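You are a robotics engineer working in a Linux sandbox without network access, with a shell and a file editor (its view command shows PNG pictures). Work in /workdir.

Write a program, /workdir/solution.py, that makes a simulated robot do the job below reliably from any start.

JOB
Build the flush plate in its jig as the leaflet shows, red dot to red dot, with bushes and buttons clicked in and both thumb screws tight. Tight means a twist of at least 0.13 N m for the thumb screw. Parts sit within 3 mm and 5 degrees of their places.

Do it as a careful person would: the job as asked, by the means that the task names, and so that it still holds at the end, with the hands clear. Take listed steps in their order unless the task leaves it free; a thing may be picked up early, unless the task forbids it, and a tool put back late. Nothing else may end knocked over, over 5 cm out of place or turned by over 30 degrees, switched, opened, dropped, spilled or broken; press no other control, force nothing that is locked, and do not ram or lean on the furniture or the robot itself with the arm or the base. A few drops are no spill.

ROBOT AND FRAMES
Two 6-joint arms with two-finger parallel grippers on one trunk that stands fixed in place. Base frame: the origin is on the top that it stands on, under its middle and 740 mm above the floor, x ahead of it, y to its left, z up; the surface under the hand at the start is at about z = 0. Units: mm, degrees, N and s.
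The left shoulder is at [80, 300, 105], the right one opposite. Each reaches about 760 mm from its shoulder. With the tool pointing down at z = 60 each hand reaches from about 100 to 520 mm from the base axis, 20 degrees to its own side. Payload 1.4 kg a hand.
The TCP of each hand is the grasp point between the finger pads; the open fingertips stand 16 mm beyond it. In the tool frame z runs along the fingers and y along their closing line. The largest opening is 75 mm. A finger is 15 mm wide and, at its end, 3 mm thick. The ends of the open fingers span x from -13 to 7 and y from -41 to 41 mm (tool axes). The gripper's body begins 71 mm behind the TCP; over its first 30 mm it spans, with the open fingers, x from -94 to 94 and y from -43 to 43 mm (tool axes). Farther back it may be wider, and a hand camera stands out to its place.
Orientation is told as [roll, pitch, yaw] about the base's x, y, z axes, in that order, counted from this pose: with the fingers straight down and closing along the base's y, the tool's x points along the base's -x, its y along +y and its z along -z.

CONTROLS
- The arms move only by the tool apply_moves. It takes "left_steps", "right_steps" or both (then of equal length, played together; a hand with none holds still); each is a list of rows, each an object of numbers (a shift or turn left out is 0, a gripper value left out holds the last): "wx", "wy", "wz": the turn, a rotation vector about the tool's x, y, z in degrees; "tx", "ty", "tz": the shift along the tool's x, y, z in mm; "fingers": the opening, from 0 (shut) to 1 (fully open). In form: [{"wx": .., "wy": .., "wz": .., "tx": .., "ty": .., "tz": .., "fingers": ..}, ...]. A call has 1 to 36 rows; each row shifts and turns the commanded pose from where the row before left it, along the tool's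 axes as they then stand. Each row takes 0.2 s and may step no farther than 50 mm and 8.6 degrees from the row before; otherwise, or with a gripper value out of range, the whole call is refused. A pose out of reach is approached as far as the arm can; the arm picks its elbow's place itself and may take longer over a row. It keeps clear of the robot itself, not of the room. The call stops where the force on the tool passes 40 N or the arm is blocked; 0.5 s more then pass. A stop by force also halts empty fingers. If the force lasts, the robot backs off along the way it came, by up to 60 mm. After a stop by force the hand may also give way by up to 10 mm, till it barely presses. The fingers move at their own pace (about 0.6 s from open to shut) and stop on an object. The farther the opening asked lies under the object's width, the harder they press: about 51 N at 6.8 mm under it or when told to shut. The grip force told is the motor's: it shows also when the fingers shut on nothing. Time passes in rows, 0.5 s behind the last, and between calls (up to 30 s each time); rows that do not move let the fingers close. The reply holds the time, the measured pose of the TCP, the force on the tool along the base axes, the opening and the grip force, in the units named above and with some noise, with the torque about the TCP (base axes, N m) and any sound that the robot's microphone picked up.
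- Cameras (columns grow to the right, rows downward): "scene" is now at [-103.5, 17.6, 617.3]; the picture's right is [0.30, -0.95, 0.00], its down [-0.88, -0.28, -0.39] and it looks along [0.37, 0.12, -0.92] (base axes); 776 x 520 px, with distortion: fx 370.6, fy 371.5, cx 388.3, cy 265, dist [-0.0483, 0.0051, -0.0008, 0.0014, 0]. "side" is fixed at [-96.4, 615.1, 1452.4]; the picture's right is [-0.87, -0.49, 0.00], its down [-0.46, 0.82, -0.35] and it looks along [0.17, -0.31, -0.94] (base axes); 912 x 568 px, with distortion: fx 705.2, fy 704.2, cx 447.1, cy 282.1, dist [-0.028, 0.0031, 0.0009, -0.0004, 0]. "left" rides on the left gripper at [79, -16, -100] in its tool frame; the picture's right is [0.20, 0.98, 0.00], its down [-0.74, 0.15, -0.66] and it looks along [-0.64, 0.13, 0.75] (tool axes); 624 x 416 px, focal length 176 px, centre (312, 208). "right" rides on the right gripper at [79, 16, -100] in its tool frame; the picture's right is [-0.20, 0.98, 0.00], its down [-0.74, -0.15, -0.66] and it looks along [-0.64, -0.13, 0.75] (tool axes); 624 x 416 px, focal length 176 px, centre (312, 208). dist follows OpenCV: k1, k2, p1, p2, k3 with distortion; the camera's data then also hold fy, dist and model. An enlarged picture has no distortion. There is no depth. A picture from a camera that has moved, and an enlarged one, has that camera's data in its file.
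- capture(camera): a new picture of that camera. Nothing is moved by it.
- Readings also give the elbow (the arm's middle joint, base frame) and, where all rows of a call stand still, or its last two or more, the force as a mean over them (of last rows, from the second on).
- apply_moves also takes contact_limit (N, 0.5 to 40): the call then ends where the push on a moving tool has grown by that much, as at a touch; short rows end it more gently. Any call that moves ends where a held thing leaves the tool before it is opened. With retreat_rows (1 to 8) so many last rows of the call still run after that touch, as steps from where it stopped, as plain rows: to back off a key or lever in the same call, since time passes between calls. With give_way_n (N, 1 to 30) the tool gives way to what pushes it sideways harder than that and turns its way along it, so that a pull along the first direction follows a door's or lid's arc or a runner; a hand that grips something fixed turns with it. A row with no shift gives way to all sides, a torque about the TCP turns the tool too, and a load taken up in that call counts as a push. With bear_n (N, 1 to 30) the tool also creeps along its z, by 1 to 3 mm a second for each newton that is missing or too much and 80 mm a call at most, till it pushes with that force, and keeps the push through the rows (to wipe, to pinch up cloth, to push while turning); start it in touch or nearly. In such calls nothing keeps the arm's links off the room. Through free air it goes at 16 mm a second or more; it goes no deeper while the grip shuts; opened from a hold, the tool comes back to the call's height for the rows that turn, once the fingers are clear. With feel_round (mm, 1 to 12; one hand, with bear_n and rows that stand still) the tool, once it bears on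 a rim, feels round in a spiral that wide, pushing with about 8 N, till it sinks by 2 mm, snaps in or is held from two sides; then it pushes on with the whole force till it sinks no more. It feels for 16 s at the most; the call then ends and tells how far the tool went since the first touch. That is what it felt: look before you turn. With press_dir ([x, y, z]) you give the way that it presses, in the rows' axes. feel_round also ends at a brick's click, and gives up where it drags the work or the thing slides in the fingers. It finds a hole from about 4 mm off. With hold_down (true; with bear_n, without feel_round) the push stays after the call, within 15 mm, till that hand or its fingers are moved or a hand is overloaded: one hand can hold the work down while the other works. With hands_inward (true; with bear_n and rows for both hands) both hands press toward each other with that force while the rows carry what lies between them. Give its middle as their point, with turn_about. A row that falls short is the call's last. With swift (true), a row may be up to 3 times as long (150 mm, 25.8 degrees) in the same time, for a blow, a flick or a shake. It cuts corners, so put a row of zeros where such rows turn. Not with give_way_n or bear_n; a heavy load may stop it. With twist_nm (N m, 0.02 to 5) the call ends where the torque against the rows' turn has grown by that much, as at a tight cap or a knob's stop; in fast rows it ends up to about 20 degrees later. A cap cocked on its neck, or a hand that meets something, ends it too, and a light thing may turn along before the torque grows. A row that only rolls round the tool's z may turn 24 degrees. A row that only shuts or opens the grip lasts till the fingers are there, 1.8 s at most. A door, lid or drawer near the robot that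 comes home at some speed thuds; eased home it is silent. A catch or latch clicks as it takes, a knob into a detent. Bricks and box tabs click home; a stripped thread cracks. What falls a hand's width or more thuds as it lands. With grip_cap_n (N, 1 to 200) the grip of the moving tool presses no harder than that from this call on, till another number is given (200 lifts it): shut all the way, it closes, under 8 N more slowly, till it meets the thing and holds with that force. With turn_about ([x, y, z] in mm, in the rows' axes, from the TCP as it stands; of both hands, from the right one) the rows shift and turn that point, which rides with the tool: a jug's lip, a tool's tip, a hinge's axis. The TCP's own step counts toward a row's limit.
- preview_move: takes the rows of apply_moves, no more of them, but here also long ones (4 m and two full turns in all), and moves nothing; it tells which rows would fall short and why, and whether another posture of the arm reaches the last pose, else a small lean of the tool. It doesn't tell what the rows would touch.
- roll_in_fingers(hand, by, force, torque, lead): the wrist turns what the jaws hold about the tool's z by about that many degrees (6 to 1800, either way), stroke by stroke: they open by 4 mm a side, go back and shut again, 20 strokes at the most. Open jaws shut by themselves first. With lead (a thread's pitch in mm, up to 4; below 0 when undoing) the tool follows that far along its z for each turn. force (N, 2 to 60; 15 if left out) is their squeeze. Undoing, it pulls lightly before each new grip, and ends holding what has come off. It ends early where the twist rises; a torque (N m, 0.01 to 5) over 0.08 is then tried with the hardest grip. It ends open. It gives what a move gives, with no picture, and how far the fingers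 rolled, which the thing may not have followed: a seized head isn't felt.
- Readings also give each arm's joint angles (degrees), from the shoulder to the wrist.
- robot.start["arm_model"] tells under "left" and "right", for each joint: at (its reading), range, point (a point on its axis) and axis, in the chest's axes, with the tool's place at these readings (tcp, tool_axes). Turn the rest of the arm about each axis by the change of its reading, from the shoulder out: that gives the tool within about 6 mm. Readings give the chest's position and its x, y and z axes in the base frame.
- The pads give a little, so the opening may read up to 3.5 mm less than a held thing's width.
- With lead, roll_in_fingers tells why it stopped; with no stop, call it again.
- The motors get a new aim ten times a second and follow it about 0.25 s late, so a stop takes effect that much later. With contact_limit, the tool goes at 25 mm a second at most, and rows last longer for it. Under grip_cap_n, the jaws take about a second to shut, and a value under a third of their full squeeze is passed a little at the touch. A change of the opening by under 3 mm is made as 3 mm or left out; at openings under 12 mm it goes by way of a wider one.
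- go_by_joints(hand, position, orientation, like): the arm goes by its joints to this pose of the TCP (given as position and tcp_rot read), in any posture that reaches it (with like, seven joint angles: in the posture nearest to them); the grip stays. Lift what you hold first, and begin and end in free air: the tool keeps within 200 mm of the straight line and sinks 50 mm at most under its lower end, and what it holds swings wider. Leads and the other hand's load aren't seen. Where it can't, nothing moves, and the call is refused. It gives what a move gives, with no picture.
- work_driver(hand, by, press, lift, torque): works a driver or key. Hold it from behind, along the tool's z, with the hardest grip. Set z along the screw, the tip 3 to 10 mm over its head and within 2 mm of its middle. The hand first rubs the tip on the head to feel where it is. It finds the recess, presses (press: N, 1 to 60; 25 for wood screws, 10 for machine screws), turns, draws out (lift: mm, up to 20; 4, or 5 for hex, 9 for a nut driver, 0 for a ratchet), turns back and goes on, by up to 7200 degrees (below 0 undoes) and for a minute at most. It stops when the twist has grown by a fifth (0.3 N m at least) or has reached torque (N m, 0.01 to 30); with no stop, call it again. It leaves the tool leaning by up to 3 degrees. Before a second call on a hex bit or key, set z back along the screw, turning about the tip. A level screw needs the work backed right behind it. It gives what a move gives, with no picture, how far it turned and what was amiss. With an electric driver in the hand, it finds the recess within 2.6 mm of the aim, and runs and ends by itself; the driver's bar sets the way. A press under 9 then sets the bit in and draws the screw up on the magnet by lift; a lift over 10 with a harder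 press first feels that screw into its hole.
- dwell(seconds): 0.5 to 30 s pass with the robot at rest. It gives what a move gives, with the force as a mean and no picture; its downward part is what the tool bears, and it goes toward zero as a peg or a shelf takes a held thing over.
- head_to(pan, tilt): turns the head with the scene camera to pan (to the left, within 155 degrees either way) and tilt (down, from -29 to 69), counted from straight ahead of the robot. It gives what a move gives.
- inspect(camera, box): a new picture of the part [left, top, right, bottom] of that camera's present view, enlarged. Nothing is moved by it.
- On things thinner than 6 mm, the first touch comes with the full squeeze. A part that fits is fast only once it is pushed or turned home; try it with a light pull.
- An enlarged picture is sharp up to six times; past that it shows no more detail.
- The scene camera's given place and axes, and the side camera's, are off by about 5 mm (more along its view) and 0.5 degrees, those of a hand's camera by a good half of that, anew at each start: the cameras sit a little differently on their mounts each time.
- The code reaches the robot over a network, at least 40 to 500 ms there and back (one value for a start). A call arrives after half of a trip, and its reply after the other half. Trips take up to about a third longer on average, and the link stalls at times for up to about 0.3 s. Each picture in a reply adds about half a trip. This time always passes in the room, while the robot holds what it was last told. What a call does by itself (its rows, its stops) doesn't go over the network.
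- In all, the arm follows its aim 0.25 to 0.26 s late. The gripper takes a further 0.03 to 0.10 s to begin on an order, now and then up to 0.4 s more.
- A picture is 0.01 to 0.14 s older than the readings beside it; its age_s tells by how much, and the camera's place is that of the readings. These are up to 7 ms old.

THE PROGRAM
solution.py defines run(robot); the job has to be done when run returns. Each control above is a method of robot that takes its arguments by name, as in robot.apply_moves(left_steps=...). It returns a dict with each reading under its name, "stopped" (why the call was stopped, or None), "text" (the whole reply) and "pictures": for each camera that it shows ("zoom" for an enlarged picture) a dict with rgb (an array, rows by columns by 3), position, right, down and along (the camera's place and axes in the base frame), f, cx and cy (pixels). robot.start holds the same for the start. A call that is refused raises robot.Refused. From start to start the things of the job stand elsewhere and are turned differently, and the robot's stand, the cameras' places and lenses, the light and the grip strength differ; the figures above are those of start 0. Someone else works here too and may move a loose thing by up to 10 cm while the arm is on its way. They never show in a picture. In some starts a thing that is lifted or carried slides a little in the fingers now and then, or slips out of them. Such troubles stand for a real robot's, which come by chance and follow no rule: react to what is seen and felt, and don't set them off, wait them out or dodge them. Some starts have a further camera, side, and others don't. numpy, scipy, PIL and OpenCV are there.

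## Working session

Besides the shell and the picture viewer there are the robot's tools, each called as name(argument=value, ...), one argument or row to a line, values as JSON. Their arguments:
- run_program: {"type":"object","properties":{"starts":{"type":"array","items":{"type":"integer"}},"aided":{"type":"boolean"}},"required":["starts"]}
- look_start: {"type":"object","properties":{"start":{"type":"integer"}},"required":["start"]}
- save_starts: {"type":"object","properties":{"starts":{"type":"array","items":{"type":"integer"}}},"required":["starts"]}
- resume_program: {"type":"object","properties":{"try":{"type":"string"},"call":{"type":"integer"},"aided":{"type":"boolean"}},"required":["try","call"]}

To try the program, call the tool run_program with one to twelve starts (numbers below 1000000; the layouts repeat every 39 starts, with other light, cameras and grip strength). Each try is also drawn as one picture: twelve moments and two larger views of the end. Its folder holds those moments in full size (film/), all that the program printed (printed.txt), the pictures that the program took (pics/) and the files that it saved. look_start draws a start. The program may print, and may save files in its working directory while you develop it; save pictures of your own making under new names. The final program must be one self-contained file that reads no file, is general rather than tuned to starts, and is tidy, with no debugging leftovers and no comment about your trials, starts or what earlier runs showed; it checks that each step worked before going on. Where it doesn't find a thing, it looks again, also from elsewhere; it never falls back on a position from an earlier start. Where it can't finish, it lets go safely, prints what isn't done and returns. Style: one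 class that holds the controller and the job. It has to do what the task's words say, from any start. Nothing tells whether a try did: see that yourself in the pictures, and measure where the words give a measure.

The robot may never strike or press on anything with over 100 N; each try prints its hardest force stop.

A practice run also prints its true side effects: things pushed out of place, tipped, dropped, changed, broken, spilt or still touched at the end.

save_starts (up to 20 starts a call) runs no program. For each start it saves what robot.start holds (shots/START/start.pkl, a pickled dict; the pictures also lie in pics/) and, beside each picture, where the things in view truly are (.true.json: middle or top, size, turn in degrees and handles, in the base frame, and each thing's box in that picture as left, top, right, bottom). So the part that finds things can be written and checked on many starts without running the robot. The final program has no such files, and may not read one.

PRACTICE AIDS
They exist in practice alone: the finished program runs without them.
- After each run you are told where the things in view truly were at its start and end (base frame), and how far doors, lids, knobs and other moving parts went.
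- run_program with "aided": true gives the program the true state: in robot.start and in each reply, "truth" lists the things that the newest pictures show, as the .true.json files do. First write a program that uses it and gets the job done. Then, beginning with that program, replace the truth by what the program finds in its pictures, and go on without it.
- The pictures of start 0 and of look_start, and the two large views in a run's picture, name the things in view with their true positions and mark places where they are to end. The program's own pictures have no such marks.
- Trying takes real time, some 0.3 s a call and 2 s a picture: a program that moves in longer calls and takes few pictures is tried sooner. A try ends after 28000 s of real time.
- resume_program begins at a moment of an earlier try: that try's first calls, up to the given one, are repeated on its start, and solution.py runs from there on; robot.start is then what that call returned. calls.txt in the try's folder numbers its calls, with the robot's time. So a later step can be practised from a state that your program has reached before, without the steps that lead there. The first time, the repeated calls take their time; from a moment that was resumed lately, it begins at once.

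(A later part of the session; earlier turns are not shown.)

```bash
cd /workdir && cat src/a_head.py src/e_class.py 2>/dev/null | head -700; ls src
```

```text
"""Builds the flush plate in its jig with a two-armed robot.

Every part has a solid model. The models are fitted to the edges in the
pictures, and one Kalman filter keeps the poses of the parts together with the
errors of the arms and the cameras. Grasps and paths are planned against a
height map of what has been found. Lengths are in mm, angles in degrees, and a
pose is a 4 x 4 matrix.
"""
from functools import cache
from itertools import product
from types import SimpleNamespace

import cv2
import numpy as np
from numpy.linalg import cholesky, inv, norm
from scipy.ndimage import gaussian_filter1d
from scipy.spatial import ConvexHull
from scipy.spatial.transform import Rotation

X, Y, Z = 0, 1, 2


# Poses

def about(axis, degrees):
    """The pose (or poses) turned about one axis."""
    angle = np.radians(np.asarray(degrees, float))
    i, j = (axis + 1) % 3, (axis + 2) % 3
    T = np.tile(np.eye(4), angle.shape + (1, 1))
    T[..., i, i] = T[..., j, j] = np.cos(angle)
    T[..., j, i], T[..., i, j] = np.sin(angle), -np.sin(angle)
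    return T


def shift(x=0.0, y=0.0, z=0.0):
    """The pose (or poses) shifted without a turn."""
    offset = np.stack(np.broadcast_arrays(x, y, z), -1)
    T = np.tile(np.eye(4), offset.shape[:-1] + (1, 1))
    T[..., :3, 3] = offset
    return T


def pose(position, rotation):
    T = shift(*position)
    T[:3, :3] = rotation
    return T


def from_twist(twist):
    """The pose of a twist: a shift followed by a rotation vector."""
    return pose(twist[:3], Rotation.from_rotvec(twist[3:], degrees=True).as_matrix())


def to_twist(T):
    return np.r_[T[:3, 3], Rotation.from_matrix(T[:3, :3]).as_rotvec(degrees=True)]


def adjoint(T):
    """Carries a small twist from the frame T into the frame that T is given in."""
    R = T[:3, :3]
    return np.block([[R, np.radians(np.cross(T[:3, 3], R.T).T)], [np.zeros((3, 3)), R]])


def carry(T, points):
    """The points (n x 3) under the pose or poses T."""
    return np.asarray(points, float) @ np.swapaxes(T[..., :3, :3], -1, -2) + T[..., None, :3, 3]


def from_segment(points, start, end):
    """Distances of points from the line segment between start and end."""
    line = end - start
    share = np.clip(((points - start) * line).sum(-1) / (line * line).sum(-1), 0, 1)
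    return norm(points - start - share[..., None] * line, axis=-1)


# Solid models: unions of convex solids, each given by its corners

def box(x0, x1, y0, y1, z0, z1):
    return np.array(list(product((x0, x1), (y0, y1), (z0, z1))), float)


def lathe(profile, x=0.0, y=0.0, sides=24):
    """A round solid about a vertical axis, from (radius, height) pairs."""
    angle = np.arange(sides) * 2 * np.pi / sides
    ring = np.c_[np.cos(angle), np.sin(angle), 0 * angle] * 2 / (1 + np.cos(np.pi / sides))
    return np.vstack([radius * ring + (x, y, z) for radius, z in profile])


def capsule(start, end, radius):
    corners = np.array([c for c in product((-1, 0, 1), repeat=3) if any(c)])
    ball = radius * corners / norm(corners, axis=1)[:, None]
    return np.vstack([ball + start, ball + end])


def planes_of(solid):
    planes = ConvexHull(solid).equations
    return planes[np.unique(np.round(planes, 3) + 0.0, axis=0, return_index=True)[1]]


def model_of(solids, rings=(), step=4.0):
    """Samples the edges of the solids and of level circles (x, y, z, radius).

    An edge sample holds its point, its direction, the normals of its two
    faces, whether it is sharp, and its weight.
    """
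    rows = []
    for solid in solids:
        hull = ConvexHull(solid)
        for i, k in product(range(len(hull.neighbors)), range(3)):
            j = hull.neighbors[i, k]
            one, other = hull.equations[[i, j], :3]
            if j > i and one @ other < 0.9999:
                a, b = solid[np.delete(hull.simplices[i], k)]
                length = norm(b - a)
                count = max(1, round(length / step))
                tail = np.r_[(b - a) / length, one, other, one @ other < 0.85, min(1, length / step)]
                rows += [np.r_[a + (b - a) * (n + 0.5) / count, tail] for n in range(count)]
    edges = np.array(rows)
    hulls = [planes_of(solid) for solid in solids]
    for hull, (one, other) in product(hulls, ((6, 9), (9, 6))):
        probe = edges[:, :3] + 0.2 * edges[:, one:one + 3] - 0.1 * edges[:, other:other + 3]
        edges = edges[(probe @ hull[:, :3].T + hull[:, 3]).max(1) > 0]
    rows = list(edges)
    for x, y, z, radius in rings:
        for a in np.linspace(0, 2 * np.pi, max(12, round(2 * np.pi * radius / step)), endpoint=False):
            c, s = np.cos(a), np.sin(a)
            rows.append(np.r_[x + radius * c, y + radius * s, z, -s, c, 0, 0, 0, 1, 0, 0, 1, 1, 1])
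    corners = np.vstack(solids)
    middle, inner = (corners.min(0) + corners.max(0)) / 2, np.maximum(np.ptp(corners, axis=0) / 2 - 6, 0)
    girth = middle + inner * [(x, y, 0) for x in np.linspace(-1, 1, 2 + int(inner[X] / 20)) for y in (-1, 0, 1)]
    return SimpleNamespace(solids=solids, hulls=hulls, edges=np.array(rows), corners=corners, girth=girth,
                           middle=middle, radius=norm(corners - middle, axis=1).max(), rings=rings)


def hidden(points, eye, hulls):
    """Which points lie behind one of the hulls, as seen from the eye."""
    result = np.zeros(len(points), bool)
    for hull in hulls:
        near = points @ hull[:, :3].T + hull[:, 3] + 0.15
        far = hull[:, :3] @ eye + hull[:, 3] + 0.15
        if (far < 0).all():
            continue
        with np.errstate(divide="ignore", invalid="ignore"):
            crossing = near / (near - far)
        enter = np.where((near > 0) & (far <= 0), crossing, 0).max(1)
        leave = np.where((near <= 0) & (far > 0), crossing, 1).min(1)
        result |= (enter < leave) & ~((near > 0) & (far > 0)).any(1)
    return result


class Builder:
    """The controller and the job. Whatever goes wrong in a step raises RuntimeError, and is tried again."""

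    def __init__(self, robot):
        self.robot, self.reply = robot, robot.start
        names = ["jig", "rack"] + [name for stage in LEAFLET for name, _, _ in stage]
        self.things = [SimpleNamespace(name=name, kind=KINDS[name], T=None, hand=None, base=None, built=False,
                                       block=n, width=0.0, peg=None, tried={hand: [] for hand in HANDS})
                       for n, name in enumerate(names)]
        for spring, peg in zip(self.missing("spring"), RACK_PEGS):
            spring.peg = shift(*peg, RACK_TOP)
        self.jig, self.rack, self.frame, self.plate = map(self.first, ("jig", "rack", "frame", "plate"))
        self.stages = [[SimpleNamespace(name=name, base=self.first(base), place=place, thing=None, fast=False)
                        for name, base, place in stage] for stage in LEAFLET]
        self.surveyed, self.reviewed = False, True
        # The filter has six numbers for each thing, for each camera's mount, for each arm's root,
        # for the lasting offsets of its joints and for the slack in them.
        doubts = {thing.block: (0,) * 6 for thing in self.things}
        doubts["guess"] = (0,) * 6
        doubts["mount", "scene"] = (4, 4, 6, 0.5, 0.5, 0.5)
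        for hand in HANDS:
            doubts["mount", hand] = (2.5, 2.5, 2.5, 0.25, 0.25, 0.25)
            doubts["root", hand] = (1.5, 1.5, 2.5, 0.4, 0.9, 0.1)
            doubts["offset", hand] = (0.7, 0.7, 0.7, 3.0, 2.2, 2.7)
            doubts["slack", hand] = SLACK
        self.blocks = {key: slice(6 * n, 6 * n + 6) for n, key in enumerate(doubts)}
        self.P = np.diag(np.concatenate(list(doubts.values())) ** 2)
        for hand in HANDS:
            self.tie_root(hand)
        self.root = dict(ROOT)
        self.offset = {hand: np.zeros(6) for hand in HANDS}
        self.slack = {hand: np.zeros(6) for hand in HANDS}
        self.lead = {hand: np.zeros(6) for hand in HANDS}
        self.mount = {camera: np.eye(4) for camera in (*HANDS, "scene")}
        self.casts = {camera: colour_cast(robot.start["pictures"][camera]["rgb"]) for camera in self.mount}
        self.lenses = {camera: view_of(robot.start["pictures"][camera], camera, self.casts[camera])
                       for camera in self.mount}
        self.brackets = {hand: inv(self.reading(hand)) @ self.lenses[hand].given for hand in HANDS}
        self.last_seen_at = {hand: self.joints(hand) for hand in HANDS}
        self.rest = dict(self.last_seen_at)
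        self.calibrated, self.clicked, self.suspects, self.leniency = set(), False, [], 0.0
        self.bodies = {hand: body_points(hand) for hand in HANDS}
        self.green = np.zeros((len(ROOM_Y), len(ROOM_X)), bool)
        self.not_green = self.green.copy()
        self.searched = np.zeros(self.green.shape, np.float32)
        self.table = self.bare = self.walls = self.room = self.ahead = self.heights = None
        self.random = np.random.default_rng(1)

    def tie_root(self, hand):
        """The readings are shifted so that the joints' offsets turn the tool at home, but hardly move it."""
        frames = frames_of(ROOT[hand], HOME)
        anchor, tie, root = shift(*frames[6][:3, 3]), np.eye(len(self.P)), self.blocks["root", hand]
        tie[root, root] = adjoint(inv(ROOT[hand]) @ anchor)
        tie[root, self.blocks["offset", hand]] = -tie[root, root][:, :3] @ swings_of(frames, anchor)[:3]
        self.P = tie @ self.P @ tie.T

    # Where the robot and the things are

    def reading(self, hand):
        roll, pitch, yaw = self.reply[hand + "_tcp_rot"]
        return shift(*self.reply[hand + "_position"]) @ about(Z, yaw) @ about(Y, pitch) @ about(X, roll) @ DOWN

    def error(self, hand):
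        return self.offset[hand] + self.slack[hand]

    def joints(self, hand):
        return joints_for(ROOT[hand], self.reading(hand)) + self.error(hand)

    def frames(self, hand, joints):
        return frames_of(self.root[hand], joints)

    def posture(self, hand, T):
        return joints_for(self.root[hand], T)

    def tool(self, hand):
        return self.frames(hand, self.joints(hand))[6]

    def opening(self, hand):
        return self.reply[hand + "_grip_width"]

    def where(self, thing):
        return self.tool(thing.hand) @ thing.T if thing.hand else thing.T

    def middle(self, thing):
        return carry(self.where(thing), [thing.kind.model.middle])[0]

    def first(self, name):
        return next(thing for thing in self.things if thing.name == name)

    def known(self):
        return [thing for thing in self.things if thing.T is not None]

    def missing(self, name):
        return [thing for thing in self.things if thing.name == name and thing.T is None]

    def held(self, hand):
        return next((thing for thing in self.things if thing.hand == hand), None)

    def eye(self, view):
        if view.camera == "scene":
            return view.given @ self.mount["scene"]
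        return self.tool(view.camera) @ self.brackets[view.camera] @ self.mount[view.camera]

    def assume(self, thing, T, doubt, hand=None, base=None):
        """Starts a thing's estimate afresh, in the frame of the hand that holds it or the base that bears it."""
        thing.T, thing.hand, thing.base = base.T @ T if base else T, hand, base
        block, back = self.blocks[thing.block], np.kron(np.eye(2), T[:3, :3].T)
        tie = np.zeros((6, len(self.P)))
        if base:
            tie[:, self.blocks[base.block]] = adjoint(inv(T))
        self.P[block] = tie @ self.P
        self.P[:, block] = self.P @ tie.T
        self.P[block, block] += back @ np.diag(np.square(doubt)) @ back.T

    def loosen(self, thing, doubt):
        """Allows for a thing having shifted, together with what it bears."""
        spread, back = np.zeros((len(self.P), 6)), np.kron(np.eye(2), thing.T[:3, :3].T)
        for other in self.known():
            if other is thing or other.base is thing:
                spread[self.blocks[other.block]] = adjoint(inv(other.T) @ thing.T) @ back * doubt
        self.P = self.P + spread @ spread.T

    # Looking and listening

    def hear(self, reply):
        """A part snaps as it clicks home, and pops as it comes out again."""
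        sounds = reply.get("heard", "")
        self.clicked = (self.clicked or "snap" in sounds) and "pop" not in sounds
        return reply

    def look(self, camera, centre=None, radius=0.0):
        """Takes a picture: the whole view, or a ball about the centre enlarged."""
        if centre is None:
            picture = self.hear(self.robot.capture(camera=camera))["pictures"][camera]
        else:
            lens = self.lenses[camera]
            lens.eye = self.eye(lens)
            pixels = np.clip(project(lens, capsule(centre, centre, radius)), 0, lens.size)
            share = np.clip((np.ptp(pixels, axis=0) / lens.size).max(), 1 / 6, 1)
            corner = np.clip((pixels.min(0) + pixels.max(0) - share * lens.size) / 2, 0, (1 - share) * lens.size)
            part = np.r_[corner, corner + share * lens.size].round().tolist()
            picture = self.hear(self.robot.inspect(camera=camera, box=part))["pictures"]["zoom"]
        view = view_of(picture, camera, self.casts[camera])
        if centre is None:
            self.lenses[camera] = view
        for hand in HANDS:
            self.forget_slack(hand)
        view.eye = self.eye(view)
        return view

    def forget_slack(self, hand):
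        """The farther an arm has moved since its last picture, the less is known of its slack."""
        joints, block = self.joints(hand), self.blocks["slack", hand]
        kept = 0.97 * np.exp(-np.abs(joints - self.last_seen_at[hand]).max() / 25)
        self.last_seen_at[hand] = joints
        self.slack[hand] = kept * self.slack[hand]
        self.P[block] *= kept
        self.P[:, block] *= kept
        self.P[block, block] += (1 - kept ** 2) * np.diag(np.square(SLACK))

    def robot_solids(self, camera):
        solids = [capsule(MAST[0], 0.8 * MAST[1], 36), lathe([(56, 0), (56, 35)], sides=12)]
        for hand in HANDS:
            arm, fingers = arm_solids(hand, self.joints(hand) - self.offset[hand]), fingers_of(self.opening(hand))
            if hand != camera:
                fingers = [np.vstack([capsule(p, p, 10) for p in np.vstack(fingers[n::2])]) for n in (0, 1)]
            solids += [carry(self.tool(hand), solid) for solid in fingers]
            solids += arm[:3] if hand == camera else arm
        return solids

    def blockers(self, view, thing, T):
        """The hulls that may hide a part of the thing, if it is at T."""
        centre, reach = carry(T, [thing.kind.model.middle])[0], thing.kind.model.radius

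        def in_line(corners):
            middle = corners.mean(0)
            return from_segment(middle, view.eye[:3, 3], centre) < reach + norm(corners - middle, axis=1).max()

        hulls = [planes_of(solid) - (0, 0, 0, 0.8) for solid in self.robot_solids(view.camera) if in_line(solid)]
        for other in self.known():
            if other is not thing:
< truncated 19 characters >ce, model = self.where(other), other.kind.model
                hulls += [hull @ inv(place) + (0, 0, 0, 0.4) for solid, hull in zip(model.solids, model.hulls)
                          if in_line(carry(place, solid))]
        return hulls

    def covered(self, view, above, skip=None):
        """The pixels that show the robot, or a known thing that stands higher than above."""
        solids = self.robot_solids(view.camera)
        for thing in self.known():
            if thing is not skip:
                solids += [s for s in (carry(self.where(thing), s) for s in thing.kind.model.solids)
                           if s[:, Z].max() > above]
        mask = np.zeros(view.size[::-1], np.uint8)
        for solid in solids:
            paint(mask, view, solid, 2)
        return mask > 0

    def match(self, view, thing, reach=5.0):
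        """Fits a thing to a picture within what the filter allows, and changes nothing."""
        view.eye, T = self.eye(view), self.where(thing)
        H = np.zeros((6, len(self.P)))
        H[:, self.blocks[thing.block]] = np.eye(6)
        H[:, self.blocks["mount", view.camera]] = -adjoint(inv(T) @ view.eye)
        for hand in HANDS:
            sign = (hand == thing.hand) - (hand == view.camera)
            swings = sign * swings_of(self.frames(hand, self.joints(hand)), T)
            H[:, self.blocks["offset", hand]] = H[:, self.blocks["slack", hand]] = swings
            H[:, self.blocks["root", hand]] = sign * adjoint(inv(T) @ self.root[hand])
        ray = (inv(T) @ view.eye)[:3, 3]
        noise = np.diag(np.square(PICTURE_NOISE) * (norm(ray) / 150) ** np.repeat((2, 0), 3))
        noise[:3, :3] += np.outer(ray, ray) * DEPTH_DOUBT ** 2 * (thing.kind.model.radius < 100)
        fit = fit_edges(view, thing.kind.model, T, H @ self.P @ H.T + noise, self.blockers(view, thing, T), reach)
        fit.gain = self.P @ H.T @ inv(fit.basis)
        return fit

    def learn(self, fit):
        change = fit.gain @ fit.x
        self.P = self.P - fit.gain @ (np.eye(6) - fit.covariance) @ fit.gain.T
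        for thing in self.known():
            thing.T = thing.T @ from_twist(change[self.blocks[thing.block]])
        for camera in self.mount:
            self.mount[camera] = self.mount[camera] @ from_twist(change[self.blocks["mount", camera]])
        for hand in HANDS:
            self.root[hand] = self.root[hand] @ from_twist(change[self.blocks["root", hand]])
            self.offset[hand] = self.offset[hand] + change[self.blocks["offset", hand]]
            self.slack[hand] = self.slack[hand] + change[self.blocks["slack", hand]]

    def observe(self, view, thing, reach=5.0):
        """Updates the filter if the picture shows the thing about where it should be."""
        fit = self.match(view, thing, reach)
        if thing.hand:
            steady = self.P
            self.loosen(thing, SLIP)
            slid = self.match(view, thing, 8)
            fit, self.P = (slid, self.P) if slid.support > fit.support + 0.08 or fit.x @ fit.x > 40 else (fit, steady)
        if fit.support < thing.kind.support - 0.12 * (thing.built or bool(thing.hand)) or fit.x @ fit.x > 60:
            return False
        self.learn(fit)
        return True

    def take_bearings(self, hand, reach=5.0):
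        view = self.look(hand)
        marks = [thing for thing in self.known() if thing.name in ("jig", "rack") or thing.built]
        view.marks = [self.observe(view, thing, reach) for thing in marks
                      if thing.kind.model.radius > 100 and norm(self.middle(thing) - view.eye[:3, 3]) < 600]
        return view

    def calibrate(self, hand):
        """Finds the camera's place from the fingers, and the joints' offsets from the jig and the rack."""
        marks = [thing for thing in (self.jig, self.rack) if thing.T is not None]
        if not marks:
            raise RuntimeError("neither the jig nor the rack has been found")
        mark = min(marks, key=lambda thing: norm(self.middle(thing) - BASE[hand]))
        seen = 0
        for roll in (0, 65, -65, 30, -30, 90, -90):
            self.travel(hand, self.viewpoint(hand, self.middle(mark), roll), FULL_OPENING)
            if roll == 0:
                self.sight_fingers(hand)
            seen += any(self.take_bearings(hand, 20).marks)
            if seen == 3:
                self.calibrated.add(hand)
                return
        raise RuntimeError(f"the {hand} camera does not find the jig")

    def sight_fingers(self, hand):
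        model = model_of(fingers_of(self.opening(hand))[:6], step=1.5)
        model.edges = model.edges[(np.abs(model.edges[:, 5]) > 0.05) | (model.edges[:, Z] > 10)]
        view, T = self.look(hand, self.tool(hand)[:3, 3], 42), self.tool(hand)
        H = np.zeros((6, len(self.P)))
        H[:, self.blocks["mount", hand]] = -adjoint(inv(T) @ view.eye)
        fit = fit_edges(view, model, T, H @ self.P @ H.T + np.diag(np.square(PICTURE_NOISE)), (), 5)
        fit.gain = self.P @ H.T @ inv(fit.basis)
        if fit.support > 0.55:
            self.learn(fit)

    # Finding things

    def chart(self, view):
        """Maps the table, the distance from the walls, and the room left by these and by the leaflet."""
        pixels = project(view, level_grid(ROOM_X, ROOM_Y, 0))
        in_view = sample(~self.covered(view, 0), pixels) > 0.99
        green = sample(coloured(view, "table"), pixels) > 0.5
        self.green |= in_view & green
        self.not_green |= in_view & ~green
        patches = cv2.morphologyEx(np.uint8(self.green), cv2.MORPH_OPEN, disc(20))
        _, labels, stats, _ = cv2.connectedComponentsWithStats(patches)
        corners = cv2.boxPoints(cv2.minAreaRect(cv2.findNonZero(patches * (stats[labels, 4] > 600))))
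        self.table, free = np.zeros((2, *patches.shape), np.uint8)
        fill(self.table, corners, 1)
        for a, b in zip(corners, np.roll(corners, 1, 0)):
            outward = (a + b) / 2 - corners.mean(0)
            if outward[X] < -0.3 * norm(outward):
                fill(free, np.vstack([corners, corners + 2 * outward]), 1)
        solid = np.uint8(self.not_green & (patches == 0))
        for thing in self.known():
            fill(solid, (carry(self.where(thing), thing.kind.model.corners)[:, :2] - CORNER) / CELL, 0, 4)
        tall = cv2.morphologyEx(solid, cv2.MORPH_OPEN, disc(190))
        for within in [cv2.morphologyEx(solid, cv2.MORPH_OPEN, disc(100))] * 4 + [solid] * 2:
            tall = cv2.dilate(tall, disc(20)) & within
        free |= self.table
        self.walls, self.room = (CELL * cv2.distanceTransform(mask, cv2.DIST_L2, 5)
                                 for mask in (free, free & ~(tall & cv2.erode(self.table, disc(70)))))
        self.bare = cv2.erode(self.table & ~tall, disc(10)) & cv2.erode(self.table, disc(30))
        across = min(corners[1] - corners[0], corners[2] - corners[1], key=norm)
        self.ahead = np.r_[across, 0] / norm(across) * np.sign(across[X])

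    def hints(self, view, names):
        """Places on the table where something of these kinds' colour and size shows, likeliest first."""
        size, colour = min(KINDS[name].model.radius for name in names), KINDS[names[0]].colour
        cell = 2 if size < 30 else CELL
        grid = level_grid(np.arange(ROOM_X[0], ROOM_X[-1], cell), np.arange(ROOM_Y[0], ROOM_Y[-1], cell), 8)
        explained = np.uint8(self.covered(view, np.inf))
        for thing in self.known():
            solids = thing.kind.model.solids if thing.kind.colour == colour else []
            if colour == "grey" and thing is self.jig:
                solids = [lathe([(7, JIG_TOP)], x) for x in (-148.5, 148.5)] + thing.kind.model.solids[1:]
            for solid in solids:
                paint(explained, view, carry(self.where(thing), solid), 3)
        seen = sample(coloured(view, colour) & (explained == 0), project(view, grid))
        if size < 30:
            _, labels, stats, _ = cv2.connectedComponentsWithStats(np.uint8(seen > 0.5))
            large = np.uint8((stats[labels, 2:4].max(-1) * cell > 75) & (labels > 0))
            seen[cv2.dilate(large, np.ones((5, 5))) > 0] = 0
        blob = cv2.GaussianBlur(seen, (0, 0), 0.3 * size / cell)
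        tops = blob == cv2.dilate(blob, np.ones((int(1.5 * size / cell) | 1,) * 2))
        tops &= (blob > (0.2 if size < 30 else 0.4)) & self.in_range(view, grid)
        tops &= read_map(self.bare, grid, CELL) > 0
        return list(grid[tops][np.argsort(-blob[tops])])

    @staticmethod
    def in_range(view, points):
        """Which points a camera sees steeply enough."""
        return norm(points[..., :2] - view.eye[:2, 3], axis=-1) < 1.8 * view.eye[Z, 3]

    def stances(self, view, hint, kind):
        """The ways in which a part seen at the hint could stand on the surfaces there.

        Each is a point, the poses about it, and the height above which other things would hide the part.
        """
        if kind.model.radius > 100:
            return [(hint, rests_of(kind.rests, kind, 6), 3)]
        holes = [carry(thing.T, [ring[:3]])[0] for thing in self.known() for ring in thing.kind.model.rings
                 if thing.kind.model.radius > 100 and not thing.hand]
        ray, found = view.eye[:3, 3] - hint, []
        for level in (0, JIG_TOP, JIG_TOP + FLOOR, RACK_TOP, JIG_TOP + 16 + PLATE_TOP):
            point = hint + ray * (level + 8 - hint[Z]) / ray[Z]
            near, around = (read_map(self.heights[1], capsule(point, point, reach)) - float(level) for reach in (9, 22))
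            if (np.abs(near) < 2).any():
                hangs = kind.hangs and any(norm(point - (0, 0, 8) - centre) < 14 for centre in holes)
                found.append((point, shift(z=level) @ rests_of(kind.rests + [np.eye(4)] * hangs, kind), level + 3))
            if kind.leans and (np.abs(around) < 2).any() and (around > 8).any():
                found.append((point, shift(z=level) @ rests_of(kind.leans, kind), np.inf))
        return found or [(hint, rests_of(kind.rests, kind), 3)]

    def recognise(self, view, hint, names):
        """The name and pose of whatever fits the picture best at the hint, if anything fits."""
        best, found, likeness = 0.0, (None, None), 0.0
        self.map_heights(*[thing for thing in self.things if thing.kind.model.radius < 100])
        for name, (point, rests, above) in ((n, stance) for n in names for stance in self.stances(view, hint, KINDS[n])):
            kind = KINDS[name]
            evidence = np.where(self.covered(view, above), 0, 2 * coloured(view, kind.colour) - 1)
            for score, T in match_outline(view, evidence, kind, rests, point):
                likeness = max(likeness, score)
                guess = SimpleNamespace(kind=kind, block="guess")
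                self.assume(guess, T, first_doubt(kind, T))
                fit = self.match(view, guess, 2 + kind.model.radius / 25)
                merit = (fit.support + score) / 2 * min(1, fit.seen + 0.5) - 0.35 * self.lacks_dot(view, kind, fit.T)
                if merit > kind.merit - self.leniency and merit - kind.merit / 2 > best:
                    best = merit - kind.merit / 2
                    found = name, T @ from_twist((fit.gain @ fit.x)[self.blocks["guess"]])
        if not best and view.camera == "scene":
            self.suspects.append((likeness, names, hint))
        return found

    @staticmethod
    def lacks_dot(view, kind, T):
        """From 0, if the kind has no red dot or it shows where it should, to 1."""
        if kind.dot is None:
            return 0.0
        tones = sample(view.tone, project(view, carry(T, lathe([(2, kind.dot[Z])], *kind.dot[:2], 8)))[None])[0]
        return np.clip((0.85 - (tones[:, 1] / (tones[:, 0] + 12)).max()) / 0.3, 0, 1)

    def search(self, view, groups=BIG + SMALL):
        """Looks closely at whatever in a wide view could be a missing thing."""
        for names in groups:
            size, tried = max(KINDS[name].model.radius for name in names), []
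            gap = 12 + size / 6
            while any(map(self.missing, names)) and len(tried) < 8:
                view.eye = self.eye(view)
                hints = [hint for hint in self.hints(view, names) if all(norm(hint - old) > gap for old in tried)]
                if not hints:
                    break
                tried.append(hints[0])
                close = self.look(view.camera, hints[0], 1.5 * size + 10) if size < 100 else view
                name, T = self.recognise(close, hints[0], names)
                twins = [thing for thing in self.known() if thing.name == name
                         and norm(self.middle(thing) - carry(T, [thing.kind.model.middle])[0]) < 16]
                for thing in (twins or self.missing(name))[:1]:
                    if thing.built or thing.hand:
                        continue
                    self.assume(thing, T, first_doubt(thing.kind, T))
                    if size >= 100:
                        close = self.look(view.camera, self.middle(thing), thing.kind.model.radius + 10)
                    if not self.observe(close, thing):
                        thing.T = None
                    elif thing is self.rack:
                        for spring in (spring for spring in self.missing("spring") if spring.peg is not None):
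                            self.assume(spring, spring.peg, resting(spring.kind, 1, 0.1), base=thing)
        grid = level_grid(ROOM_X, ROOM_Y, 0)
        self.searched += sample(~self.covered(view, 0), project(view, grid)) * self.in_range(view, grid)

    def scan(self, groups):
        """Searches with the head's camera."""
        for pan in (0, 50, -50):
            self.reply = self.robot.head_to(pan=pan, tilt=58)
            view = self.look("scene")
            self.chart(view)
            for mark in (self.jig, self.rack):
                if mark.T is not None:
                    self.observe(view, mark)
            self.search(view, groups)

    def explore(self, anywhere):
        """Searches with a hand's camera where the head saw something unclear, or has seen least."""
        self.map_heights()
        grid = level_grid(ROOM_X, ROOM_Y, 0)
        bare = (read_map(self.heights[10], grid) == 0) & (self.table > 0) & (self.room > 40) & (reach_to(grid) < 700)
        point = grid.reshape(-1, 3)[cv2.GaussianBlur(bare * np.exp(-2 * self.searched), (0, 0), 40 / CELL).argmax()]
        suspects = [entry for entry in self.suspects if any(map(self.missing, entry[1]))]
        if suspects and not anywhere:
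            point = max(suspects, key=lambda entry: entry[0])[2]
        self.suspects = [entry for entry in suspects if norm(entry[2] - point) > 60]
        self.searched[norm(grid - point, axis=-1) < 60] += 1
        hand = nearer_hand(point)
        self.make_ready(hand)
        self.travel(hand, self.viewpoint(hand, point, 0, 45, -45, 90, -90), FULL_OPENING)
        self.search(self.take_bearings(hand))
a_head.py
b_robot.py
c_parts.py
d_vision.py
e_class.py
f_move.py
g_job.py
```

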